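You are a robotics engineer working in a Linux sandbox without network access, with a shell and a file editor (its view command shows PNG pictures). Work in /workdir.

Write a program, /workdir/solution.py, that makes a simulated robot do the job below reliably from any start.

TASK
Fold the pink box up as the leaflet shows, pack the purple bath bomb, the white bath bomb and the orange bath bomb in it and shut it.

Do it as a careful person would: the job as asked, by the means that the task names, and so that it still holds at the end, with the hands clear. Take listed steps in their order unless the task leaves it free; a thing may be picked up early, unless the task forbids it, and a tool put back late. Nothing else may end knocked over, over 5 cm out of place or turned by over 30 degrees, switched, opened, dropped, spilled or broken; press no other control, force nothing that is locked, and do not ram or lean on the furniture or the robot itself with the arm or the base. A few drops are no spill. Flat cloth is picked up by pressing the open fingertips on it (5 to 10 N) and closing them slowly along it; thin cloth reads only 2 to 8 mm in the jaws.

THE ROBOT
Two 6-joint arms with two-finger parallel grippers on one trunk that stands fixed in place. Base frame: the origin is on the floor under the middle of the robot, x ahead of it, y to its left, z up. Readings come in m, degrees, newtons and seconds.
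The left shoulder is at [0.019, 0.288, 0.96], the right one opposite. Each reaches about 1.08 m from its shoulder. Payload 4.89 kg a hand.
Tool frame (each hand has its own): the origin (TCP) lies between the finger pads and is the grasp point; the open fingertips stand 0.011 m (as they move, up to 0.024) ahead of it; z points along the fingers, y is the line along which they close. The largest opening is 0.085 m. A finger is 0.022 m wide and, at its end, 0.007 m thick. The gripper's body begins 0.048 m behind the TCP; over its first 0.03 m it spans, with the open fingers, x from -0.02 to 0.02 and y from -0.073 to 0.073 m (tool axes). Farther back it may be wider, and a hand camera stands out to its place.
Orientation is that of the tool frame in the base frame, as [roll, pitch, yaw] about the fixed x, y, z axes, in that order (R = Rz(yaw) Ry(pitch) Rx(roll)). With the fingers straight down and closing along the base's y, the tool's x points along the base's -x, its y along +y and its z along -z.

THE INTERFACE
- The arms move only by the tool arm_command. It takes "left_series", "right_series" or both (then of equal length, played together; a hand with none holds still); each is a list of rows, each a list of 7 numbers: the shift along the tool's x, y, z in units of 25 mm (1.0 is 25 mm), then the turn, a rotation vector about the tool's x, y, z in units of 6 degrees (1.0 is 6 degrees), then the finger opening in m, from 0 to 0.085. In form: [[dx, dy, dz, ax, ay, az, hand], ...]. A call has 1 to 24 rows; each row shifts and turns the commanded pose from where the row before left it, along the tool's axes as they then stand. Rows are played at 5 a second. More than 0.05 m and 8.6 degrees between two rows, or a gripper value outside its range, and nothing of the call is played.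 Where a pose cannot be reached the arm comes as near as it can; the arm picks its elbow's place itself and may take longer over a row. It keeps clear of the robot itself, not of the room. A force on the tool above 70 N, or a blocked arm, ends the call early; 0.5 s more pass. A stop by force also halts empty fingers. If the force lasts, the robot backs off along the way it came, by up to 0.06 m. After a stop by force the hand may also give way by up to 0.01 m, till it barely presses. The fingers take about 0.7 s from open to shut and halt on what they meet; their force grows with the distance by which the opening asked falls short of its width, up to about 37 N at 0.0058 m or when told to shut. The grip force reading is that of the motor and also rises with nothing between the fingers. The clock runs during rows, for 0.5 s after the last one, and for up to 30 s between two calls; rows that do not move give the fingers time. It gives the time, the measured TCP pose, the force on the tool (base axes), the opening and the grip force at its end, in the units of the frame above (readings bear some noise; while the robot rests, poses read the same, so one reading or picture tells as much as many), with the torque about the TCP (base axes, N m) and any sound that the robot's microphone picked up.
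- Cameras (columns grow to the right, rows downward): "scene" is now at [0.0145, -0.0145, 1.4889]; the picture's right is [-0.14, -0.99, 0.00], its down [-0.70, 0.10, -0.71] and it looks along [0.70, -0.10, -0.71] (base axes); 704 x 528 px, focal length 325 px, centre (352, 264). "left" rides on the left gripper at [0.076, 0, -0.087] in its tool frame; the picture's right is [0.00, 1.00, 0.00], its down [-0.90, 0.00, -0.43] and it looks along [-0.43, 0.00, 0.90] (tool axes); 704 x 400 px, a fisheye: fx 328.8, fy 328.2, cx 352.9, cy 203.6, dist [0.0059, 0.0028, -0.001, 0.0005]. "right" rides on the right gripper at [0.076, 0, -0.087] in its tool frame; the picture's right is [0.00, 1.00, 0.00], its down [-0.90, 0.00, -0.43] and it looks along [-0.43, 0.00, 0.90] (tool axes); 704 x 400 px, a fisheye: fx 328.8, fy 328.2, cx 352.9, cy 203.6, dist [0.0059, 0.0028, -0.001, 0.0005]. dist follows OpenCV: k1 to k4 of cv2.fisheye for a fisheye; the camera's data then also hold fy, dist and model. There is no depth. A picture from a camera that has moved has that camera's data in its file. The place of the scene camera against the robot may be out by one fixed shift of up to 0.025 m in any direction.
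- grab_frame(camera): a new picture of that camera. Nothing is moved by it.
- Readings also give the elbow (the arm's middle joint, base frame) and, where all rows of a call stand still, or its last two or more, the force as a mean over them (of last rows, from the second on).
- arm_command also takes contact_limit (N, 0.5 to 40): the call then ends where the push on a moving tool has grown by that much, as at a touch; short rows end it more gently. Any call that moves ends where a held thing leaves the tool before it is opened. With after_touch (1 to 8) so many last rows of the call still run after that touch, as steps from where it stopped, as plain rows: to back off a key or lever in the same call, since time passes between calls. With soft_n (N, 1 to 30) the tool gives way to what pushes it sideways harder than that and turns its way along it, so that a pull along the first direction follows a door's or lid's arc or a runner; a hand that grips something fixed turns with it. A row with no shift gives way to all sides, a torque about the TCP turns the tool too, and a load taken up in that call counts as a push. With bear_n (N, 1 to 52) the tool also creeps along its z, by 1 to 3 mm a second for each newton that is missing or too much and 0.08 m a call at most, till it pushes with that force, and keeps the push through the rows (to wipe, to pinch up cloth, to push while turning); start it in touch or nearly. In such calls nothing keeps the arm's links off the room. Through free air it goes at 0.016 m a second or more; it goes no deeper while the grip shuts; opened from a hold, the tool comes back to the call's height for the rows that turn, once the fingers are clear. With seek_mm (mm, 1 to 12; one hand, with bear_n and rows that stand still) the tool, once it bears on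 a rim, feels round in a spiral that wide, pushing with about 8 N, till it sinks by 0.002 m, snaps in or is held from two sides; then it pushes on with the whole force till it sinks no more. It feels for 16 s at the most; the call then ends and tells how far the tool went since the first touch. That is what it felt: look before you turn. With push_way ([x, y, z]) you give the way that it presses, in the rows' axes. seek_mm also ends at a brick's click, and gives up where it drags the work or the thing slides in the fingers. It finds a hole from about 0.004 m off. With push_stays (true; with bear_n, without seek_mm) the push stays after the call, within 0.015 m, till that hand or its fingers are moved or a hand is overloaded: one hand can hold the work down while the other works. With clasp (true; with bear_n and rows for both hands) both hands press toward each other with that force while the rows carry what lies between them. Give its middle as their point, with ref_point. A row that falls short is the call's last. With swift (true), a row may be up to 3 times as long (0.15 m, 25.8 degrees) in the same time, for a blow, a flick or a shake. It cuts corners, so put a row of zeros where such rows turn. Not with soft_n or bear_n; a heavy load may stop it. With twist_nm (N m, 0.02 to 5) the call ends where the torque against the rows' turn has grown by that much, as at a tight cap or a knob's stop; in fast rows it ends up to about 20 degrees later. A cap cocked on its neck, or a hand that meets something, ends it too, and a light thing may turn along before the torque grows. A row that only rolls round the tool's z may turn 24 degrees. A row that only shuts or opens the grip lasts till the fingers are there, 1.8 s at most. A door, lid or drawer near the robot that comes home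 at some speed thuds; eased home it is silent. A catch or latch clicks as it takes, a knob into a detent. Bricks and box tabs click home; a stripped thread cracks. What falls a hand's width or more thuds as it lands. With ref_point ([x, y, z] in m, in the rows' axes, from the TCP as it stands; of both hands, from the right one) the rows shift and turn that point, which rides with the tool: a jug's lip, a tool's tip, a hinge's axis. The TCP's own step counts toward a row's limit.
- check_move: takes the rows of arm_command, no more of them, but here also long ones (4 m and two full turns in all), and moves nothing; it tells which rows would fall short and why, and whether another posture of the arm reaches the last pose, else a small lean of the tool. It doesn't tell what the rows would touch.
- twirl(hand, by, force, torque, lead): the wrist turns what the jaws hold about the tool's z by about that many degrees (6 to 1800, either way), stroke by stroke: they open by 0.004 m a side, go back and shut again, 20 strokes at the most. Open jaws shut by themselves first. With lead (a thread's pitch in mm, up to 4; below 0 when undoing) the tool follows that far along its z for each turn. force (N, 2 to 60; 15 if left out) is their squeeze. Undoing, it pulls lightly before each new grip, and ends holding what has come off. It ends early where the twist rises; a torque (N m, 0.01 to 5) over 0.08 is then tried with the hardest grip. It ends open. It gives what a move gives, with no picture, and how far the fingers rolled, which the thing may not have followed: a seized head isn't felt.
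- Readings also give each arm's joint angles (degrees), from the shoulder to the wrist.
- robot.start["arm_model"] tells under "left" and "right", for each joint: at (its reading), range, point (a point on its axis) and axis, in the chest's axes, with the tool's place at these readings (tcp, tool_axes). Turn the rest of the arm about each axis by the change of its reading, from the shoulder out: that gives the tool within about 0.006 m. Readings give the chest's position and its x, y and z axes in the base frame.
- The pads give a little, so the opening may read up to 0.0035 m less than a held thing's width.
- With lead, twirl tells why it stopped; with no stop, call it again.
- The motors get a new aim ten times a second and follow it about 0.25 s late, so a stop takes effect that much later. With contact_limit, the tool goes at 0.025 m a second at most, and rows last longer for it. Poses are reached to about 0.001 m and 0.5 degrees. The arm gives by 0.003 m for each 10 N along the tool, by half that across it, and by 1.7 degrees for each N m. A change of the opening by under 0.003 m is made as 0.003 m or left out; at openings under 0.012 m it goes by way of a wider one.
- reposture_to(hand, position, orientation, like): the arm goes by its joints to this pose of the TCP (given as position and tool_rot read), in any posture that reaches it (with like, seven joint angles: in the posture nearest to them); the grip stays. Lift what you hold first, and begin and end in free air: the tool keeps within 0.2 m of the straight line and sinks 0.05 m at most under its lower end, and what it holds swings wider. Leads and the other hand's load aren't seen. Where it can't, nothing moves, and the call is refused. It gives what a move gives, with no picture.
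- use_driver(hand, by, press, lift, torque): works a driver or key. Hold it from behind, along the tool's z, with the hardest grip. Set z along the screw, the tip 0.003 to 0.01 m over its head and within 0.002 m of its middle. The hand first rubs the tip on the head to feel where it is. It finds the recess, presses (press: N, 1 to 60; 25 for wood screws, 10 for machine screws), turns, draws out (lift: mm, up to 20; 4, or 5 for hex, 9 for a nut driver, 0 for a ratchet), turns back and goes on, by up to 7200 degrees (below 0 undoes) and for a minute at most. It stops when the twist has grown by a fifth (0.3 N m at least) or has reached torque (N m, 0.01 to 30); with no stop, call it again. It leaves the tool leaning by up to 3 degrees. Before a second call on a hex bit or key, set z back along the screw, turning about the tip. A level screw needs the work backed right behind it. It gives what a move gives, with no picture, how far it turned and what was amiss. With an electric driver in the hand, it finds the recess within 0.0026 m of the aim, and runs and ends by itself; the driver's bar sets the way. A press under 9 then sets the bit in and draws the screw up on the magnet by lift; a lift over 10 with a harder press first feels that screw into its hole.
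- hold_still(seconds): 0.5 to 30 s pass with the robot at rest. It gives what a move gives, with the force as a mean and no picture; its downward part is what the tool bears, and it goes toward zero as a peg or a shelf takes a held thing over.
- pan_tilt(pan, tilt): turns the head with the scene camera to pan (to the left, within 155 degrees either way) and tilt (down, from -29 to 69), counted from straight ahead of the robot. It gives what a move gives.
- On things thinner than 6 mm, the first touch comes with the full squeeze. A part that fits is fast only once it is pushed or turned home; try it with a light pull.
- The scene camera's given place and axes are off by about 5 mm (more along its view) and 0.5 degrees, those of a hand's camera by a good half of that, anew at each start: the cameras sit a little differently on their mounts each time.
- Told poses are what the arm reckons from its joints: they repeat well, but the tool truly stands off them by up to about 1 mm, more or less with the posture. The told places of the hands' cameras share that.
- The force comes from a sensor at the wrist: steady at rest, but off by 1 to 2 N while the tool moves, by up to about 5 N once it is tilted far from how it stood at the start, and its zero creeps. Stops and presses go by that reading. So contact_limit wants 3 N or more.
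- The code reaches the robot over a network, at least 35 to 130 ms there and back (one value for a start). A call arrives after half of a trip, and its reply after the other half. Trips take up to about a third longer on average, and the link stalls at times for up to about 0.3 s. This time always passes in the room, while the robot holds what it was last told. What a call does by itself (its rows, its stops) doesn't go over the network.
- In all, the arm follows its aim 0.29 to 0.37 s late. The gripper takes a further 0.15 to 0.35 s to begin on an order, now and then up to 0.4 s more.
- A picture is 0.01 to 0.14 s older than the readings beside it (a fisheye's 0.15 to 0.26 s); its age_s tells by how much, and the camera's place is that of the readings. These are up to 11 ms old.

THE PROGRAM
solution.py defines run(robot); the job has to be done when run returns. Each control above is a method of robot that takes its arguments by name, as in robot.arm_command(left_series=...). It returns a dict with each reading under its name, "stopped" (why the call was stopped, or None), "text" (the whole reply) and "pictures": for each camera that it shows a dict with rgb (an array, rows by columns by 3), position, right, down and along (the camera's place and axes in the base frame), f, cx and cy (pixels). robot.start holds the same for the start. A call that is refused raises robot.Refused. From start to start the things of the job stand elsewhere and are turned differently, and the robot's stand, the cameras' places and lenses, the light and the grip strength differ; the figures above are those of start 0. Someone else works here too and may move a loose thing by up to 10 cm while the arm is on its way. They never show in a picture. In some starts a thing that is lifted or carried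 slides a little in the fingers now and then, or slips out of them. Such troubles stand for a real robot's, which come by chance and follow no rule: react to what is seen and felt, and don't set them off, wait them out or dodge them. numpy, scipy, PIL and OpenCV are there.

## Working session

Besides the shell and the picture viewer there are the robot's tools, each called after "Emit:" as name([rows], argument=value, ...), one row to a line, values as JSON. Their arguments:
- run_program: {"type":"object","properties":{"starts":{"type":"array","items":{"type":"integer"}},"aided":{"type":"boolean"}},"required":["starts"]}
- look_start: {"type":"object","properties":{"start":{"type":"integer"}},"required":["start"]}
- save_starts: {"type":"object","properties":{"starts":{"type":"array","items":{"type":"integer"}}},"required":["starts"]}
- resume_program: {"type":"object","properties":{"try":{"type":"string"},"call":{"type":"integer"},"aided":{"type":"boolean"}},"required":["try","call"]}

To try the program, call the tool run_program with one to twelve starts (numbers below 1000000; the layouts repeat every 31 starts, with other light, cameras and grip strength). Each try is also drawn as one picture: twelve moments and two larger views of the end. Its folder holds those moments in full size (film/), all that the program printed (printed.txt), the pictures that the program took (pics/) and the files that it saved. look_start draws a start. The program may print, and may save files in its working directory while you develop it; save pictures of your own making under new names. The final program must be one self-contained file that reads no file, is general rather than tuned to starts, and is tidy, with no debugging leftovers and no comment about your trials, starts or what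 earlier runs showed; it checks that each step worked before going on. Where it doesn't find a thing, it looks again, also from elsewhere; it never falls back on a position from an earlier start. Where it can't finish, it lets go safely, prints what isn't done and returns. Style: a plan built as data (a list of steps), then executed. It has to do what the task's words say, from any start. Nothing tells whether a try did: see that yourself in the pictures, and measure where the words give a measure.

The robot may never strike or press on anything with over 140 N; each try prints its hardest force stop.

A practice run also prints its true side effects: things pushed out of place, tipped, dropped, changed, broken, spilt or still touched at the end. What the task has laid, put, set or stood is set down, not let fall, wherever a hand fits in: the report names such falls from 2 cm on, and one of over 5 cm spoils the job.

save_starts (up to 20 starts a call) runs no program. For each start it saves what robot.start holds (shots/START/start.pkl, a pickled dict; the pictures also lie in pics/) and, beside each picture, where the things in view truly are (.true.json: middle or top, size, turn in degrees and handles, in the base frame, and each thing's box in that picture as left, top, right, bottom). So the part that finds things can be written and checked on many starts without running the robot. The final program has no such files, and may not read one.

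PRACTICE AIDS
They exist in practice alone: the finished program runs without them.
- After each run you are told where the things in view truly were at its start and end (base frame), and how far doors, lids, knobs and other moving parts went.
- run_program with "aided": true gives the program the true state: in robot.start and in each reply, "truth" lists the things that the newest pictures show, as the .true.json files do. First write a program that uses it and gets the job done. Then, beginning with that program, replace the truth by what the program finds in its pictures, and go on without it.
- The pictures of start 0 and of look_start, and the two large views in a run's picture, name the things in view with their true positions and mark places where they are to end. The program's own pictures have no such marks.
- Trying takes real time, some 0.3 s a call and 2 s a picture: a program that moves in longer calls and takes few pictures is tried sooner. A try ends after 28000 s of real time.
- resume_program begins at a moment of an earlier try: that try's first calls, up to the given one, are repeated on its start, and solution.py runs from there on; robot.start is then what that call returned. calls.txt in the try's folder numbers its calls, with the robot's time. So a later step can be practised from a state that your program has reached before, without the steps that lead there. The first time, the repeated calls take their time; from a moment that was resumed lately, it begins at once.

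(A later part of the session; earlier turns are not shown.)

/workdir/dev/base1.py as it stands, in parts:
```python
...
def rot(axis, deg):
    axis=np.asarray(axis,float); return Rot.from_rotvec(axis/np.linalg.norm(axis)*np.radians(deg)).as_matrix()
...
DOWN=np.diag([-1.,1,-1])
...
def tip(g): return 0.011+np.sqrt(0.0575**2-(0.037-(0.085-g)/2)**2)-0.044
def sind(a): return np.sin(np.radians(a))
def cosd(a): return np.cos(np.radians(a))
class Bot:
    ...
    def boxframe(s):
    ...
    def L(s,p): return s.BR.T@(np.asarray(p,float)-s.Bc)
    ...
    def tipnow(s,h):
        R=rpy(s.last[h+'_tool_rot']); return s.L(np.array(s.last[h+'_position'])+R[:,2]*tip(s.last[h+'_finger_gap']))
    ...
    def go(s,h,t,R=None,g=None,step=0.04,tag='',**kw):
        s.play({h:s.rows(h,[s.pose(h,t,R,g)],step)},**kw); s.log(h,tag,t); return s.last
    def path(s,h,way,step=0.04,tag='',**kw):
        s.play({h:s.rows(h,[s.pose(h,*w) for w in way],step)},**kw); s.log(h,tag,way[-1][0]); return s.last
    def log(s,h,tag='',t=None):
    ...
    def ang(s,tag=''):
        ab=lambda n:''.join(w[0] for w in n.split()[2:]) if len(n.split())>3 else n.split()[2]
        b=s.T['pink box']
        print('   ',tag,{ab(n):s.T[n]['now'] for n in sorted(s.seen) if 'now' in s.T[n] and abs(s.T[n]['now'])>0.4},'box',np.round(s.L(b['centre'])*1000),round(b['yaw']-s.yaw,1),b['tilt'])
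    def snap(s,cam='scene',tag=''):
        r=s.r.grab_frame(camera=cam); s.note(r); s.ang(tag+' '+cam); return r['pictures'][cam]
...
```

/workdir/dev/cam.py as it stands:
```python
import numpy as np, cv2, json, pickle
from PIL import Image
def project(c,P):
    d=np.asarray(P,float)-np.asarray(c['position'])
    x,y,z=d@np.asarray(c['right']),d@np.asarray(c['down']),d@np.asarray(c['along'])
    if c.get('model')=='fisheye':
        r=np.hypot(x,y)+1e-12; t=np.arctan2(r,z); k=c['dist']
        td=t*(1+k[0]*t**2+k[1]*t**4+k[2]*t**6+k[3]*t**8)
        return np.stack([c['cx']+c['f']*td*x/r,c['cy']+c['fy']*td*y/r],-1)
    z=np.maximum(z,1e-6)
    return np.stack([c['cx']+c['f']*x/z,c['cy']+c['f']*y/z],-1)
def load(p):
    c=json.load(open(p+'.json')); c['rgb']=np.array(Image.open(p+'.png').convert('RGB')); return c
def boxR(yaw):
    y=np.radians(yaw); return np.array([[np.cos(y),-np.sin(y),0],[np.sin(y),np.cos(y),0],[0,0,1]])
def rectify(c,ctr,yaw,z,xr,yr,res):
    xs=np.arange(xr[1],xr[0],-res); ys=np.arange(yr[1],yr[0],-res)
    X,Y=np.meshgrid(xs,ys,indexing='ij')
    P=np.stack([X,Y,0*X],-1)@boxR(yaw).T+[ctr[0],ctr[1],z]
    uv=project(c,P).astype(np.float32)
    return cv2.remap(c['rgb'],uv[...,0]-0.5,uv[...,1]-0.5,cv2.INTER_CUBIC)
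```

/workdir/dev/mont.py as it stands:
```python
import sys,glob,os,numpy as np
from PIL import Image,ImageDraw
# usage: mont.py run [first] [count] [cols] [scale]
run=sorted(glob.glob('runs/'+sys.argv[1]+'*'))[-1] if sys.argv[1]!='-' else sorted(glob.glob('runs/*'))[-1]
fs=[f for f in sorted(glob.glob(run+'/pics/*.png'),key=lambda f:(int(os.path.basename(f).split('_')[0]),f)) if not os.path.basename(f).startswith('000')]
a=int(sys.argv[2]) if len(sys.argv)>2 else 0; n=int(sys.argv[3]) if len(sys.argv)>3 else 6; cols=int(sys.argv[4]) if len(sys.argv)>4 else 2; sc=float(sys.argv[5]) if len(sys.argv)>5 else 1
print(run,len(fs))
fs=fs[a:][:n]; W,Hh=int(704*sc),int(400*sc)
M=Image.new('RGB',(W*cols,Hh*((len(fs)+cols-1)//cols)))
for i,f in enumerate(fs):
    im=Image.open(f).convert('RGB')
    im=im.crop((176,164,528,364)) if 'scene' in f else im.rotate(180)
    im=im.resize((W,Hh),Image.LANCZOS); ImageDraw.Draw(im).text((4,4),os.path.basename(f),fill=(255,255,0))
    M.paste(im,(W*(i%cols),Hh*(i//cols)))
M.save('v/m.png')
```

```bash
cd /workdir; cat $(ls -d runs/* | tail -1)/log.txt; python3 dev/mont.py - 0
```

```text
3s  l tip[ 619.9  -22.6 1134.5] F[-0.8 -5.5  2.2] g85.2 
[[ 0.      1.      0.    ]
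 [ 0.5182  0.     -0.8553]
 [-0.8553  0.     -0.5182]]
5s  r tip[ 619.7 -179.6  999.7] err[-0.3  0.4 -0.3] F[-0.5 -0.7  0.2] g0.0 
     left {} box [752. -11. 741.] 0.2 0
10s  r tip[ 619.8 -179.7  999.7] err[-0.2  0.3 -0.3] F[-0.4 -0.2  0.1] g0.0 
     left {} box [752. -11. 741.] 0.2 0
13s  r tip[ 619.8 -179.7 1000.2] err[-0.2  0.3  0.2] F[-0.6 -0.8  0.4] g85.2 
     left {} box [752. -11. 741.] 0.2 0
20s  r tip[ 619.8 -179.9 1000.7] err[-0.2  0.1  0.7] F[-0.4 -0.5  0.5] g0.0 
     left {} box [752. -11. 741.] 0.2 0
     scene {} box [752. -11. 741.] 0.2 0
runs/010_start1 5
```

View /workdir/v/m.png

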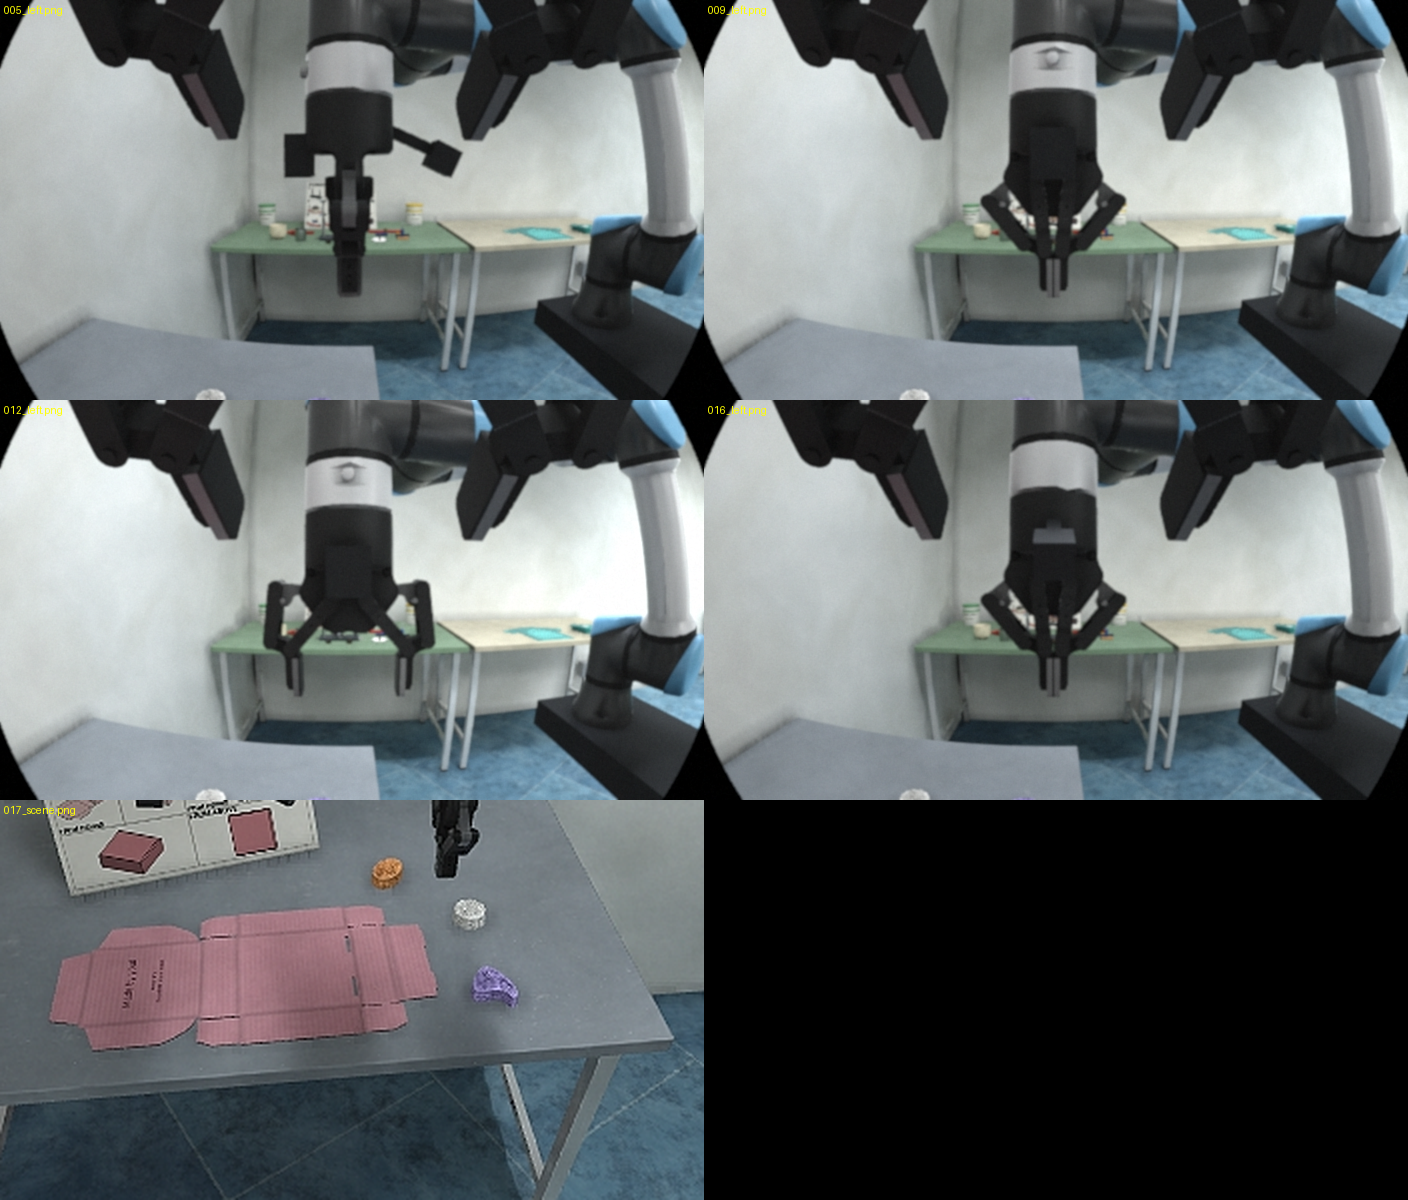

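```bash
cd /workdir; python3 - <<'E'
import sys; sys.path.insert(0,'dev')
from cam import *
P='runs/010_start1/pics/'
out=[]
res=0.0005
for n in ['005','009','012']:
    c=load(P+n+'_left')
    xs=np.arange(0.12,-0.12,-res); zs=np.arange(0.3,-0.02,-res)
    Xg,Zg=np.meshgrid(xs,zs)
    uv=project(c,np.stack([Xg+0.6198,0*Xg-0.1797,Zg+1.0],-1)).astype(np.float32)
    im=cv2.remap(c['rgb'],uv[...,0]-.5,uv[...,1]-.5,cv2.INTER_CUBIC)
    im=(255*(im/255.)**0.6).astype(np.uint8)
    for x in np.arange(-0.1,0.11,0.02):
        u=int((0.12-x)/res); cv2.line(im,(u,0),(u,640),(255,255,0),1) if abs(x)<1e-6 else None; cv2.putText(im,f'{x*1000:.0f}',(u-10,634),0,0.35,(255,0,0)); im[::4,u]=(255,0,0)
    for z in np.arange(0,0.3,0.02):
        v=int((0.3-z)/res); cv2.putText(im,f'{z*1000:.0f}',(2,v-2),0,0.35,(255,0,0)); im[min(v,639),::4]=(255,0,0)
    out.append(im)
Image.fromarray(np.hstack(out)).save('v/rect.png')
E
```

```text
(no output)
```

View /workdir/v/rect.png

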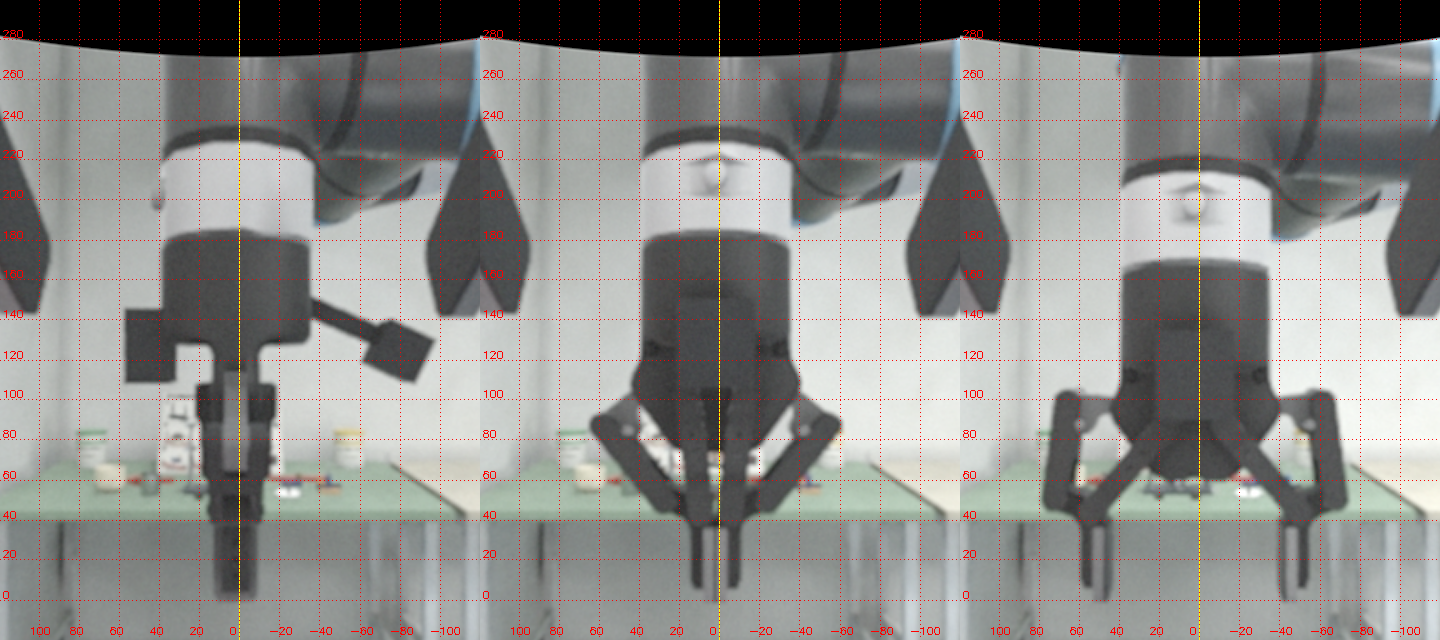

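```bash
cd /workdir; cat > dev/steps1.py <<'E'
T=0.0028
def lean(a,axis=X): return rot(axis,a)
def corners(R,g=0.0):
    return np.array([R@[sx*0.011,sy*(0.007+g/2),0] for sx in(-1,1) for sy in(-1,1)])
def low(R,g=0.0): return corners(R,g)[:,2].min()
def press(b,h,xy,R,g=0.0,force=35,z=T):
    p=np.array([xy[0],xy[1],z-low(R,g)])
    b.go(h,p+[0,0,0.09],R,g)
    b.path(h,[(p+[0,0,0.02],),(p+[0,0,0.004],)])
    f0=b.BR.T@np.array(b.last[h+'_contact_force'])
    q=p-[0,0,force*0.00029]
    b.go(h,q,step=0.004,tag='press')
    f=b.BR.T@np.array(b.last[h+'_contact_force'])-f0
    q=q+[f[0]*0.0002,f[1]*0.0002,(f[2]-force)*0.0003]
    b.go(h,q,step=0.004,tag='press')
def lift(b,h,dz=0.1):
    t=b.L(b.p[h]+b.R[h][:,2]*tip(b.g[h])); b.path(h,[(t+[0,0,0.02],),(t+[0,0,dz],)],step=0.03)
def flap(b,h,hinge,u,L,R,peak,first=55,pre=0.009,rho=None):
    hinge=np.array([*hinge,0.0]); u=np.array([*u,0.0]); C=corners(R)
    off=u*(-(C@u).min())+Z*(-C[:,2].min())
    off=off-np.cross(Z,u)*(C[C[:,2]<C[:,2].min()+1e-4].mean(0)@np.cross(Z,u))
    pt=lambda a,z: hinge+u*a+Z*z+off
    b.go(h,pt(L+0.006,0.09),R,0.0)
    b.path(h,[(pt(L+0.006,0.02),),(pt(L+0.006,0.004),)])
    b.path(h,[(pt(L+0.005,0.0003),),(pt(L-pre,0.0003),)],step=0.003,tag='edge')
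    r=L-pre
    b.path(h,[(pt(r*cosd(a),0.0003+r*sind(a)),) for a in np.arange(4,first+1,4)],tag='arc'); b.ang()
    if peak is None: return pt
    r=L+0.012
    b.path(h,[(pt(r*cosd(first),r*sind(first)),),(pt(r,r*sind(first)),),(pt(L+0.004,0.005),)],step=0.02); b.ang()
    rho=rho or L-0.013
    way=[(pt(L*cosd(a)+T/2*sind(a),max(0.005,T/2+L*sind(a)-(L-rho)-0.001)),) for a in np.arange(15,90,7.5)]
    way+=[(pt(rho*cosd(a)+T/2*sind(a),T/2+rho*sind(a)-T/2*cosd(a)),) for a in np.linspace(90,peak,int((peak-90)/7)+2)]
    b.path(h,way,tag='over'); b.ang()
    way=[(pt(rho*cosd(a)+T/2*sind(a),T/2+rho*sind(a)-T/2*cosd(a)),) for a in np.linspace(peak,90,5)[1:]]
    b.path(h,way+[(pt(0.03,rho+0.004),),(pt(0.04,0.09),)],step=0.02); b.ang()
def ear(b,h,sx,sy,R,gap=0.015):
    def pt(xa,dy,z,g): return (np.array([sx*(xa+g/2),sy*(0.083+dy),z]),R,g)
    g=0.04; z=0.027
    b.go(h,*pt(0.13,0.03,0.10,g))
    b.go(h,*pt(0.13,0.03,z,g))
    b.path(h,[pt(0.10,0.033,z,g),pt(0.075,0.035,z,g),pt(0.06,0.028,z,g),pt(0.05,0.012,z,g)],step=0.008,tag='ear1'); b.ang()
    b.path(h,[pt(0.049,-0.005,z,g),pt(0.053,-0.02,z,g)],step=0.006,tag='ear2'); b.ang()
    b.path(h,[pt(0.088-k,-0.02,z,k) for k in np.linspace(0.035,gap,5)]+[pt(0.088-gap,-0.02,z,gap)]*3,tag='ear3'); b.ang()
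    b.path(h,[pt(0.053,-0.02,z,g)]*3+[pt(0.05,-0.0,z,g),pt(0.055,0.025,z+0.005,g),pt(0.06,0.035,0.10,g)],step=0.015,tag='out'); b.ang()
def refresh(b,cam='scene'):
    b.snap(cam); b.boxframe()
E
cat dev/base1.py dev/steps1.py > solution.py; cat >> solution.py <<'E'
def run(robot):
    b=Bot(robot); b.boxframe(); refresh(b)
    press(b,'right',(0,-0.01),lean(40)@DOWN)
    RL=lean(-15)@DOWN
    flap(b,'left',(-0.0815,0.01),(-1,0),0.0512,RL,135); b.boxframe()
    flap(b,'left',(0.0815,0.01),(1,0),0.0512,RL,135); refresh(b)
    RE=lean(-15)@rot(Z,-90)@DOWN
    ear(b,'left',1,1,RE); b.snap('left')
    ear(b,'left',-1,1,RE,0.01); b.snap('left')
    lift(b,'right'); b.snap('right'); b.snap()
E
```

```text
(no output)
```

Emit:
run_program(starts=[1], aided=true)

```text
start 1: the program ran to its end; ended at 78 s after 37 calls; force stops 0; side effects: none; picture: runs/011_start1/film.png
truly, at the start (base frame, m): pink box middle [0.752, -0.011, 0.741], turned 1.0 degrees; purple bath bomb middle [0.678, -0.289, 0.75], turned 148.0 degrees; pink box inside top [0.752, -0.009, 0.743], turned 1.0 degrees; white bath bomb middle [0.838, -0.285, 0.751], turned -41.0 degrees; orange bath bomb middle [0.955, -0.172, 0.75], turned 141.0 degrees; pink box left back ear middle [0.643, 0.099, 0.741], turned to 0.0 degrees (shut 90.0, open 0.0); pink box left side middle [0.645, -0.013, 0.741], turned to -0.0 degrees (shut 90.0, open 0.0); pink box left lid wing middle [0.652, 0.21, 0.741], turned to 0.0 degrees (shut 90.0, open 0.0); pink box back wall middle [0.75, 0.101, 0.741], turned to -0.0 degrees (shut 90.0, open 0.0); pink box lid middle [0.749, 0.208, 0.741], turned to 0.0 degrees (shut 90.0, open 0.0); pink box left front ear middle [0.647, -0.125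, 0.741], turned to -0.0 degrees (shut 90.0, open 0.0); pink box inner wall middle [0.755, -0.181, 0.741], turned to -0.0 degrees (shut 90.0, open 0.0); pink box lid flap middle [0.747, 0.311, 0.741], turned to 0.0 degrees (shut 90.0, open 0.0); pink box wall top middle [0.754, -0.152, 0.741], turned to -0.0 degrees (shut 90.0, open 0.0); pink box front wall middle [0.754, -0.123, 0.741], turned to -0.0 degrees (shut 90.0, open 0.0); pink box right back ear middle [0.857, 0.102, 0.741], turned to 0.0 degrees (shut 90.0, open 0.0)
truly, at the end (base frame, m): pink box middle [0.753, -0.011, 0.742], turned 1.0 degrees; purple bath bomb middle [0.678, -0.289, 0.75], turned 148.0 degrees; pink box inside top [0.752, -0.01, 0.743], turned 1.0 degrees; white bath bomb middle [0.838, -0.285, 0.751], turned -41.0 degrees; orange bath bomb middle [0.955, -0.172, 0.75], turned 141.0 degrees; pink box left back ear middle [0.644, 0.099, 0.744], turned to 0.0 degrees (shut 90.0, open 0.0); pink box front wall middle [0.754, -0.124, 0.742], turned to 0.0 degrees (shut 90.0, open 0.0); pink box back wall middle [0.751, 0.101, 0.742], turned to -0.0 degrees (shut 90.0, open 0.0); pink box left side middle [0.645, -0.013, 0.744], turned to 4.9 degrees (shut 90.0, open 0.0); pink box right side middle [0.86, -0.01, 0.742], turned to 0.0 degrees (shut 90.0, open 0.0); pink box left lid wing middle [0.653, 0.21, 0.742], turned to 0.0 degrees (shut 90.0, open 0.0); pink box wall top middle [0.754, -0.153, 0.742], turned to -0.0 degrees (shut 90.0, open 0.0); pink box left front ear middle [0.647, -0.125, 0.744], turned to 0.0 degrees (shut 90.0, open 0.0); pink box lid middle [0.75, 0.208, 0.741], turned to 0.0 degrees (shut 90.0, open 0.0); pink box right front ear middle [0.861, -0.122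, 0.742], turned to 0.1 degrees (shut 90.0, open 0.0); pink box inner wall middle [0.755, -0.181, 0.742], turned to -0.0 degrees (shut 90.0, open 0.0)
truly, parts that move: pink box left back ear turns from 90 (shut) to 0 (open) degrees: 0 at the start, 0 to 0 on the way, 0 at the end; pink box left side turns from 90 (shut) to 0 (open) degrees: -0 at the start, -0 to 4.9 on the way, 4.9 at the end; pink box left lid wing turns from 90 (shut) to 0 (open) degrees: 0 at the start, 0 to 0 on the way, 0 at the end; pink box back wall turns from 90 (shut) to 0 (open) degrees: -0 at the start, -0 to 0.1 on the way, -0 at the end; pink box lid turns from 90 (shut) to 0 (open) degrees: 0 at the start, 0 to 0 on the way, 0 at the end; pink box left front ear turns from 90 (shut) to 0 (open) degrees: -0 at the start, -0 to -0 on the way, 0 at the end; pink box inner wall turns from 90 (shut) to 0 (open) degrees: -0 at the start, -0 to -0 on the way, -0 at the end; pink box lid flap turns from 90 (shut) to 0 (open) degrees: 0 at the start, 0 to 0 on the way, 0 at the end
```

```bash
cd /workdir; cat $(ls -d runs/* | tail -1)/log.txt | grep -v '^[0-9]*s  '; python3 dev/mont.py - 1
```

```text
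     scene {} box [-0. -0.  1.] 0.2 0
6s press r tip[-0.2 -9.7  5.8] err[-0.2  0.3  8.7] F[-4.8 -1.7 19.6] g0.0 
7s press r tip[-0.2 -9.7  5.8] err[ 0.8  0.5 13.4] F[-4.4 -0.4 29.4] g0.0  dR0.9
14s edge l tip[-140.1    3.3    1.7] err[-5.4  0.1 -0.4] F[-14.9   0.9   3.7] g0.0  dR1.1
17s arc l tip[-118.2    3.7   35.3] err[ 0.3  0.5 -0.1] F[ 0.4 -0.9  0.2] g0.0 
     {'ls': 4.8} box [ 4. -0.  1.] 0.2 0
     {'ls': 4.8} box [ 4. -0.  1.] 0.2 0
24s over l tip[-66.2   3.6  31.1] err[ 0.3  0.4 -0.1] F[ 0.1 -0.5  0.6] g0.0 
     {'ls': 4.8} box [ 3. -0.  1.] 0.2 0
     {'ls': 4.8} box [ 3. -0.  1.] 0.2 0
33s edge l tip[135.4   2.9   3.5] err[ 0.7 -0.3  1.4] F[ 1.7 -1.   2.3] g0.0 
36s arc l tip[118.8   3.   36.1] err[ 0.3 -0.2  0.7] F[ 0.2 -1.   0. ] g0.0 
     {'ls': 4.8} box [-1.  0.  1.] 0.5 0
     {'ls': 4.8} box [-1.  0.  1.] 0.5 0
43s over l tip[66.8  2.7 31.8] err[ 0.3 -0.5  0.6] F[0.4 0.1 0.7] g0.0 
     {'ls': 4.8} box [-1.  0.  1.] 0.5 0
     {'ls': 4.8} box [-1.  0.  1.] 0.5 0
     scene {'ls': 4.8} box [-1.  0.  1.] 0.5 0
54s ear1 l tip[70.  95.1 27.1] err[0.  0.1 0.1] F[0.3 0.7 0.4] g40.0 
     {'ls': 4.8} box [0. 0. 1.] 0.1 0
56s ear2 l tip[73.3 62.5 27.5] err[ 0.3 -0.5  0.5] F[ 0.3 -0.7  0.5] g40.0 
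     {'ls': 4.9} box [0. 0. 1.] 0.1 0
58s ear3 l tip[80.6 62.8 27.6] err[ 0.1 -0.2  0.6] F[-0.4 -0.6  1.1] g15.6 
     {'ls': 4.9} box [0. 0. 1.] 0.1 0
61s out l tip[ 79.5 117.6 100.7] err[-0.5 -0.4  0.7] F[ 0.4 -0.2  0.6] g40.4 
     {'ls': 4.9} box [0. 0. 1.] 0.1 0
     left {'ls': 4.9} box [0. 0. 1.] 0.1 0
68s ear1 l tip[-69.8  94.4  28. ] err[ 0.2 -0.6  1. ] F[0.1 0.1 0.1] g40.4 
     {'ls': 4.9} box [0. 0. 1.] 0.1 0
70s ear2 l tip[-72.9  61.7  27.8] err[ 0.1 -1.3  0.8] F[-0.2 -0.8  0.6] g40.4 
     {'ls': 4.9} box [0. 0. 1.] 0.1 0
73s ear3 l tip[-82.5  62.3  27.4] err[ 0.5 -0.7  0.4] F[ 0.6 -1.   0.9] g10.0 
     {'ls': 4.9} box [0. 0. 1.] 0.1 0
76s out l tip[-80.  117.5 100.2] err[ 0.  -0.5  0.2] F[-0.1 -1.1  0.9] g40.0 
     {'ls': 4.9} box [0. 0. 1.] 0.1 0
     left {'ls': 4.9} box [0. 0. 1.] 0.1 0
     right {'ls': 4.9} box [-1.  0.  2.] 0.1 0
     scene {'ls': 4.9} box [-1.  0.  2.] 0.1 0
runs/011_start1 6
```

View /workdir/v/m.png

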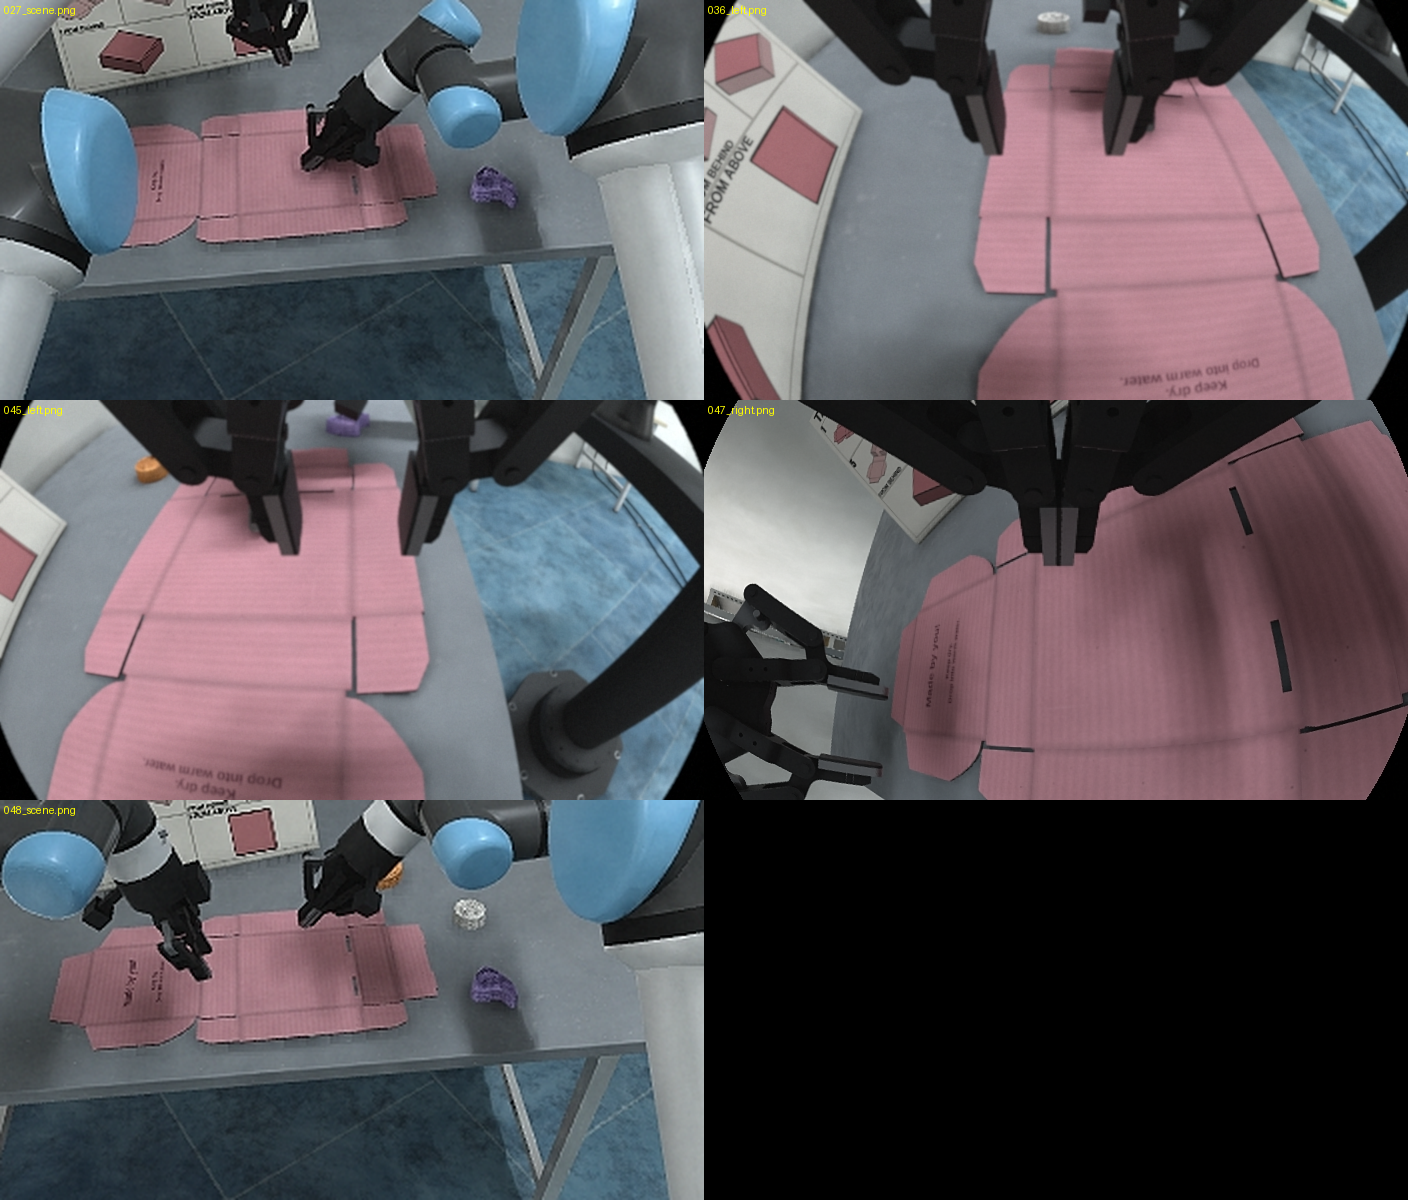

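```bash
cd /workdir; python3 - <<'E'
s=open('dev/steps1.py').read()
s=s.replace("force=35,z=T","force=45,z=T").replace("force*0.00029","force*0.00042").replace("(f[2]-force)*0.0003]","(f[2]-force)*0.00045]").replace("f[0]*0.0002,f[1]*0.0002","f[0]*0.0003,f[1]*0.0003")
a=s.index("    b.path(h,[(pt(L+0.005,0.0003),)"); e=s.index("    if peak is None")
s=s[:a]+"""    f0=b.BR.T@np.array(b.last[h+'_contact_force'])
    rad=b.p[h]-np.array([0.06,0.42 if h=='left' else -0.42,0]); rad[2]=0; rad=b.BR.T@rad/np.linalg.norm(rad)
    z0=-0.0012-0.00012*N*(u@rad)
    r=L-N*0.0004
    b.path(h,[(pt(L+0.005,min(z0,0)),),(pt(r,z0),)],step=0.003,tag='edge')
    for i in range(3):
        n=(b.BR.T@np.array(b.last[h+'_contact_force'])-f0)@u
        if n>N-2: break
        r-=min(0.006,(N-n)*0.00055)
        b.go(h,pt(r,z0),step=0.003,tag='edge')
    b.ang()
    c=L-(b.tipnow(h)-off-hinge)@u      # shift of the hinge
    r+=c
    b.path(h,[(pt(r*cosd(a)-c,z0+r*sind(a)),) for a in np.arange(5,first+1,5)],tag='arc'); b.ang()
    b.log('right' if h=='left' else 'left','holder')
    hinge=hinge-u*c*0.5
"""+s[e:]
s=s.replace("pre=0.009","N=22").replace("first=55","first=60")
open('dev/steps1.py','w').write(s)
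E
cat dev/base1.py dev/steps1.py > solution.py; cat >> solution.py <<'E'
def run(robot):
    b=Bot(robot); b.boxframe(); refresh(b)
    press(b,'right',(0,-0.0),lean(40)@DOWN)
    RL=lean(-15)@DOWN
    flap(b,'left',(-0.0815,0.01),(-1,0),0.0512,RL,135); b.boxframe()
    flap(b,'left',(0.0815,0.01),(1,0),0.0512,RL,135); refresh(b)
    RE=lean(-15)@rot(Z,-90)@DOWN
    ear(b,'left',1,1,RE); b.snap('left')
    ear(b,'left',-1,1,RE,0.01); b.snap('left')
    lift(b,'right'); b.snap('right'); b.snap()
E
```

```text
(no output)
```

Emit:
run_program(starts=[1], aided=true)

```text
start 1: the program ran to its end; ended at 80 s after 39 calls; force stops 0; side effects: none; picture: runs/012_start1/film.png
truly, at the start (base frame, m): pink box middle [0.752, -0.011, 0.741], turned 1.0 degrees; purple bath bomb middle [0.678, -0.289, 0.75], turned 148.0 degrees; pink box inside top [0.752, -0.009, 0.743], turned 1.0 degrees; white bath bomb middle [0.838, -0.285, 0.751], turned -41.0 degrees; orange bath bomb middle [0.955, -0.172, 0.75], turned 141.0 degrees; pink box left back ear middle [0.643, 0.099, 0.741], turned to 0.0 degrees (shut 90.0, open 0.0); pink box left side middle [0.645, -0.013, 0.741], turned to -0.0 degrees (shut 90.0, open 0.0); pink box left lid wing middle [0.652, 0.21, 0.741], turned to 0.0 degrees (shut 90.0, open 0.0); pink box back wall middle [0.75, 0.101, 0.741], turned to -0.0 degrees (shut 90.0, open 0.0); pink box lid middle [0.749, 0.208, 0.741], turned to 0.0 degrees (shut 90.0, open 0.0); pink box left front ear middle [0.647, -0.125, 0.741], turned to -0.0 degrees (shut 90.0, open 0.0); pink box inner wall middle [0.755, -0.181, 0.741], turned to -0.0 degrees (shut 90.0, open 0.0); pink box lid flap middle [0.747, 0.311, 0.741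], turned to 0.0 degrees (shut 90.0, open 0.0); pink box wall top middle [0.754, -0.152, 0.741], turned to -0.0 degrees (shut 90.0, open 0.0); pink box front wall middle [0.754, -0.123, 0.741], turned to -0.0 degrees (shut 90.0, open 0.0); pink box right back ear middle [0.857, 0.102, 0.741], turned to 0.0 degrees (shut 90.0, open 0.0)
truly, at the end (base frame, m): pink box middle [0.753, -0.016, 0.741], turned -6.0 degrees; purple bath bomb middle [0.678, -0.289, 0.75], turned 148.0 degrees; pink box inside top [0.753, -0.015, 0.743], turned -6.0 degrees; white bath bomb middle [0.838, -0.285, 0.751], turned -41.0 degrees; orange bath bomb middle [0.955, -0.172, 0.75], turned 141.0 degrees; pink box left back ear middle [0.695, 0.073, 0.777], turned to 91.5 degrees (shut 90.0, open 0.0); pink box left side middle [0.661, -0.007, 0.765], turned to 64.1 degrees (shut 90.0, open 0.0); pink box right side middle [0.845, -0.026, 0.765], turned to 63.9 degrees (shut 90.0, open 0.0); pink box front wall middle [0.741, -0.128, 0.742], turned to 0.2 degrees (shut 90.0, open 0.0); pink box right back ear middle [0.832, 0.072, 0.776], turned to 63.4 degrees (shut 90.0, open 0.0); pink box back wall middle [0.765, 0.095, 0.741], turned to -0.0 degrees (shut 90.0, open 0.0); pink box left front ear middle [0.649, -0.118, 0.764], turned to 0.0 degrees (shut 90.0, open 0.0); pink box right front ear middle [0.833, -0.138, 0.764], turned to -0.0 degrees (shut 90.0, open 0.0); pink box left lid wing middle [0.68, 0.215, 0.742], turned to 0.0 degrees (shut 90.0, open 0.0); pink box wall top middle [0.738, -0.157, 0.742], turned to -0.0 degrees (shut 90.0, open 0.0); pink box lid middle [0.776, 0.202, 0.741], turned to 0.0 degrees (shut 90.0, open 0.0)
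truly, parts that move: pink box left back ear turns from 90 (shut) to 0 (open) degrees: 0 at the start, 0 to 172 on the way, 91.5 at the end; pink box left side turns from 90 (shut) to 0 (open) degrees: -0 at the start, -0 to 129.9 on the way, 64.1 at the end; pink box left lid wing turns from 90 (shut) to 0 (open) degrees: 0 at the start, 0 to 0 on the way, 0 at the end; pink box back wall turns from 90 (shut) to 0 (open) degrees: -0 at the start, -0 to 0.2 on the way, -0 at the end; pink box lid turns from 90 (shut) to 0 (open) degrees: 0 at the start, -0.2 to 0 on the way, 0 at the end; pink box left front ear turns from 90 (shut) to 0 (open) degrees: -0 at the start, -0 to -0 on the way, 0 at the end; pink box inner wall turns from 90 (shut) to 0 (open) degrees: -0 at the start, -0 to -0 on the way, -0 at the end; pink box lid flap turns from 90 (shut) to 0 (open) degrees: 0 at the start, 0 to 0 on the way, 0 at the end
```

```bash
cd /workdir; cat $(ls -d runs/* | tail -1)/log.txt | grep -v '^[0-9]*s  '; python3 dev/mont.py - 1
```

```text
     scene {} box [-0. -0.  1.] 0.2 0
6s press r tip[-0.7  0.3  5.7] err[-0.7  0.3 17.3] F[-10.5  -1.8  37.2] g0.0  dR0.8
8s press r tip[-0.7  0.2  5.7] err[ 2.6  0.5 20.9] F[-3.2  1.2 43.4] g0.0  dR1.3
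14s edge l tip[-141.7    3.2    1.7] err[-6.8 -0.1 -1. ] F[-18.9   1.    4.4] g0.0  dR1.2
15s edge l tip[-140.9    3.1    1.7] err[-7.9 -0.1 -1. ] F[-22.   -0.6   4.8] g0.0  dR1.3
     {} box [ 2. -0.  1.] 0.2 0
19s arc l tip[-111.5    4.    40.5] err[-0.2  0.7  0.3] F[ 0.5 -0.2  0.6] g0.0 
     {'ls': 7.5} box [ 3. -0.  1.] 0.2 0
19s holder r tip[ 1.7 -0.2  5.7] F[ 4.6  0.8 42. ] g0.0 
     {'ls': 7.5} box [ 3. -0.  1.] 0.2 0
25s over l tip[-65.    3.9  33.1] err[0.1 0.7 1.9] F[-2.1  0.4  3.4] g0.0 
     {'ls': 129.9} box [ 3. -0.  1.] 0.2 0
     {'ls': 65.5} box [ 3. -0.  1.] 0.2 0
34s edge l tip[141.6   4.6   1.8] err[6.7 1.4 3.6] F[18.2 -1.3  1. ] g0.0  dR1.3
35s edge l tip[140.1   5.5   2. ] err[7.6 2.2 3.7] F[23.3 -0.4  0.8] g0.0  dR1.5
     {'ls': 65.5, 'rs': 1.2} box [-3.  0.  1.] 0.3 0
38s arc l tip[115.7   5.3  44.4] err[5.  2.1 8.4] F[11.8  0.8 12.1] g0.0  dR1.0
     {'ls': 65.5, 'rs': 58.7} box [-4.  0.  1.] 0.3 0
38s holder r tip[-4.1  0.2  5.7] F[-5.9 -0.3 43.5] g0.0 
     {'ls': 65.5, 'rs': 26.2} box [-4.  0.  1.] 0.3 0
45s over l tip[65.6  4.3 35.4] err[0.9 1.  4.2] F[2.3 0.1 4.8] g0.0 
     {'ls': 65.5, 'rs': 126.9} box [-4.  0.  1.] 0.3 0
     {'ls': 65.5, 'rs': 63.9} box [-4.  0.  1.] 0.3 0
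     scene {'ls': 65.5, 'rs': 63.9} box [-4.  0.  1.] 0.3 0
56s ear1 l tip[69.8 96.  28.4] err[-0.2  1.   1.4] F[0.2 0.5 0.8] g40.0 
     {'ls': 65.5, 'rbe': 89.4, 'rs': 75.1} box [1. 0. 1.] -0.4 0
58s ear2 l tip[76.2 74.4 29.4] err[ 3.2 11.4  2.4] F[ 5.7 22.7  2.2] g42.0  dR1.9
     {'ls': 65.3, 'rbe': 108.3, 'rs': 81.4} box [ 4. -9.  1.] -6.4 0
60s ear3 l tip[83.6 73.8 29.4] err[ 3.1 10.8  2.4] F[ 4.1 22.5  4.2] g16.4  dR1.4
     {'ls': 65.3, 'rbe': 114.9, 'rs': 92.0} box [  4. -10.   1.] -7.4 0
64s out l tip[ 79.4 118.  101.5] err[-0.6  0.   1.5] F[ 0.2 -0.6  0.3] g40.4 
     {'ls': 65.3, 'rbe': 63.5, 'rs': 64.0} box [ 4. -9.  1.] -7.4 0
     left {'ls': 65.3, 'rbe': 63.5, 'rs': 64.0} box [ 4. -9.  1.] -7.4 0
70s ear1 l tip[-70.   95.7  28.2] err[-0.   0.7  1.2] F[-0.5  1.1  1.6] g40.4 
     {'lbe': 89.0, 'ls': 83.4, 'rbe': 63.5, 'rs': 64.0} box [ 4. -8.  1.] -7.4 0
72s ear2 l tip[-72.7  62.8  28.3] err[ 0.3 -0.2  1.3] F[0.2 0.2 0.6] g40.8 
     {'lbe': 138.6, 'ls': 64.8, 'rbe': 63.5, 'rs': 64.0} box [ 4. -8.  1.] -7.4 0
75s ear3 l tip[-81.6  62.7  28.4] err[ 1.4 -0.3  1.4] F[ 4.3 -3.  -0.6] g14.4  dR1.0
     {'lbe': 172.0, 'ls': 69.5, 'rbe': 63.5, 'rs': 64.0} box [ 4. -7.  1.] -7.4 0
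78s out l tip[-79.9 118.3 101.3] err[0.1 0.3 1.3] F[-0.  -0.4 -0.2] g40.4 
     {'lbe': 91.6, 'ls': 64.1, 'rbe': 63.5, 'rs': 64.0} box [ 4. -7.  1.] -7.4 0
     left {'lbe': 91.6, 'ls': 64.1, 'rbe': 63.5, 'rs': 64.0} box [ 4. -7.  1.] -7.4 0
     right {'lbe': 91.5, 'ls': 64.1, 'rbe': 63.4, 'rs': 63.9} box [ 2. -5.  1.] -7.4 0
     scene {'lbe': 91.5, 'ls': 64.1, 'rbe': 63.4, 'rs': 63.9} box [ 2. -5.  1.] -7.4 0
runs/012_start1 6
```

```bash
cd /workdir; python3 - <<'E'
s=open('dev/steps1.py').read()
a=s.index("    r=L+0.012"); e=s.index("def refresh")
s=s[:a]+"""    r=L+0.012
    b.path(h,[(pt(r*cosd(first),r*sind(first)),),(pt(r,r*sind(first)),),(pt(L+0.004,0.003),)],step=0.02); b.ang()
    rho=rho or L-0.013
    side=np.cross(Z,u); side=side*np.sign(side@[0.001,1,0])*shift
    def at(a):
        r=np.interp(a,[0,60],[L-0.006,rho]); k=np.interp(a,[60,100],[0,1])
        return (pt(r*cosd(a)+k*T/2*sind(a),0.001+r*sind(a)-k*T/2*cosd(a))+k*side,)
    b.path(h,[at(a) for a in np.arange(0,130,7.5)],tag='over'); b.ang()
    for a in np.arange(135,peak+1,15):
        b.path(h,[at(a-7.5),at(a)],tag=f'over{a}'); b.ang()
    b.path(h,[at(a) for a in np.linspace(peak,90,6)[1:]]+[(pt(0.03,rho+0.004)+side,),(pt(0.04,0.09)+side,)],step=0.02); b.ang()
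def ear(b,h,sx,sy,R,gap=0.015):
    def pt(xa,dy,z,g): return (np.array([sx*(xa+g/2),sy*(0.083+dy),z]),R,g)
    g=0.06; z=0.027
    b.go(h,*pt(0.13,0.03,0.10,g))
    b.go(h,*pt(0.13,0.03,z,g))
    b.path(h,[pt(0.10,0.033,z,g),pt(0.075,0.035,z,g),pt(0.06,0.028,z,g),pt(0.052,0.012,z,g)],step=0.008,tag='ear1'); b.ang()
    b.path(h,[pt(0.052,-0.005,z,g),pt(0.054,-0.02,z,g)],step=0.006,tag='ear2'); b.ang()
    b.path(h,[pt(0.054,-0.02,z,k) for k in (0.05,0.04)]+[pt(0.086-k,-0.02,z,k) for k in np.linspace(0.032,gap,4)]+[pt(0.086-gap,-0.02,z,gap)]*3,tag='ear3'); b.ang()
    b.path(h,[pt(0.054,-0.02,z,g)]*3+[pt(0.052,-0.0,z,g),pt(0.055,0.025,z+0.005,g),pt(0.06,0.035,0.10,g)],step=0.015,tag='out'); b.ang()
"""+s[e:]
s=s.replace("first=60","first=45,shift=0.0")
open('dev/steps1.py','w').write(s)
E
cat dev/base1.py dev/steps1.py > solution.py; cat >> solution.py <<'E'
def run(robot):
    b=Bot(robot); b.boxframe(); refresh(b)
    press(b,'right',(0,-0.0),lean(40)@DOWN)
    RL=lean(-15)@DOWN
    flap(b,'left',(-0.0815,0.01),(-1,0),0.0512,RL,180,shift=0.02); b.boxframe()
    flap(b,'left',(0.0815,0.01),(1,0),0.0512,RL,165,shift=0.02); refresh(b)
    RE=lean(-15)@rot(Z,-90)@DOWN
    ear(b,'left',1,1,RE,0.02); b.snap('left')
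    ear(b,'left',-1,1,RE,0.017); b.snap('left')
    lift(b,'right'); b.snap('right'); b.snap()
E
```

```text
(no output)
```

Emit:
run_program(starts=[1], aided=true)

```text
start 1: the program ran to its end; ended at 90 s after 46 calls; force stops 0; side effects: none; picture: runs/013_start1/film.png
truly, at the start (base frame, m): pink box middle [0.752, -0.011, 0.741], turned 1.0 degrees; purple bath bomb middle [0.678, -0.289, 0.75], turned 148.0 degrees; pink box inside top [0.752, -0.009, 0.743], turned 1.0 degrees; white bath bomb middle [0.838, -0.285, 0.751], turned -41.0 degrees; orange bath bomb middle [0.955, -0.172, 0.75], turned 141.0 degrees; pink box left back ear middle [0.643, 0.099, 0.741], turned to 0.0 degrees (shut 90.0, open 0.0); pink box left side middle [0.645, -0.013, 0.741], turned to -0.0 degrees (shut 90.0, open 0.0); pink box left lid wing middle [0.652, 0.21, 0.741], turned to 0.0 degrees (shut 90.0, open 0.0); pink box back wall middle [0.75, 0.101, 0.741], turned to -0.0 degrees (shut 90.0, open 0.0); pink box lid middle [0.749, 0.208, 0.741], turned to 0.0 degrees (shut 90.0, open 0.0); pink box left front ear middle [0.647, -0.125, 0.741], turned to -0.0 degrees (shut 90.0, open 0.0); pink box inner wall middle [0.755, -0.181, 0.741], turned to -0.0 degrees (shut 90.0, open 0.0); pink box lid flap middle [0.747, 0.311, 0.741], turned to 0.0 degrees (shut 90.0, open 0.0); pink box wall top middle [0.754, -0.152, 0.741], turned to -0.0 degrees (shut 90.0, open 0.0); pink box front wall middle [0.754, -0.123, 0.741], turned to -0.0 degrees (shut 90.0, open 0.0); pink box right back ear middle [0.857, 0.102, 0.741], turned to 0.0 degrees (shut 90.0, open 0.0)
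truly, at the end (base frame, m): pink box middle [0.751, -0.012, 0.741], turned 1.0 degrees; purple bath bomb middle [0.678, -0.289, 0.75], turned 148.0 degrees; pink box inside top [0.751, -0.01, 0.743], turned 1.0 degrees; white bath bomb middle [0.838, -0.285, 0.751], turned -41.0 degrees; orange bath bomb middle [0.955, -0.172, 0.75], turned 141.0 degrees; pink box left back ear middle [0.692, 0.073, 0.771], turned to 85.0 degrees (shut 90.0, open 0.0); pink box left side middle [0.666, -0.013, 0.767], turned to 82.3 degrees (shut 90.0, open 0.0); pink box right side middle [0.838, -0.01, 0.766], turned to 76.8 degrees (shut 90.0, open 0.0); pink box front wall middle [0.753, -0.124, 0.742], turned to 0.8 degrees (shut 90.0, open 0.0); pink box back wall middle [0.748, 0.1, 0.741], turned to -0.0 degrees (shut 90.0, open 0.0); pink box left lid wing middle [0.649, 0.209, 0.742], turned to 0.1 degrees (shut 90.0, open 0.0); pink box right front ear middle [0.844, -0.122, 0.765], turned to -7.9 degrees (shut 90.0, open 0.0); pink box left front ear middle [0.651, -0.12, 0.764], turned to -36.9 degrees (shut 90.0, open 0.0); pink box wall top middle [0.754, -0.153, 0.742], turned to -0.0 degrees (shut 90.0, open 0.0); pink box right back ear middle [0.834, 0.102, 0.767], turned to 3.0 degrees (shut 90.0, open 0.0); pink box lid middle [0.746, 0.207, 0.741], turned to -0.0 degrees (shut 90.0, open 0.0)
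truly, parts that move: pink box left back ear turns from 90 (shut) to 0 (open) degrees: 0 at the start, -77.9 to 158.3 on the way, 85 at the end; pink box left side turns from 90 (shut) to 0 (open) degrees: -0 at the start, -0 to 161.1 on the way, 82.3 at the end; pink box left lid wing turns from 90 (shut) to 0 (open) degrees: 0 at the start, 0 to 0.1 on the way, 0.1 at the end; pink box back wall turns from 90 (shut) to 0 (open) degrees: -0 at the start, -0 to 0.2 on the way, -0 at the end; pink box lid turns from 90 (shut) to 0 (open) degrees: 0 at the start, -0.2 to 0 on the way, -0 at the end; pink box left front ear turns from 90 (shut) to 0 (open) degrees: -0 at the start, -77.9 to -0 on the way, -36.9 at the end; pink box inner wall turns from 90 (shut) to 0 (open) degrees: -0 at the start, -0 to -0 on the way, -0 at the end; pink box lid flap turns from 90 (shut) to 0 (open) degrees: 0 at the start, 0 to 0 on the way, 0 at the end
```

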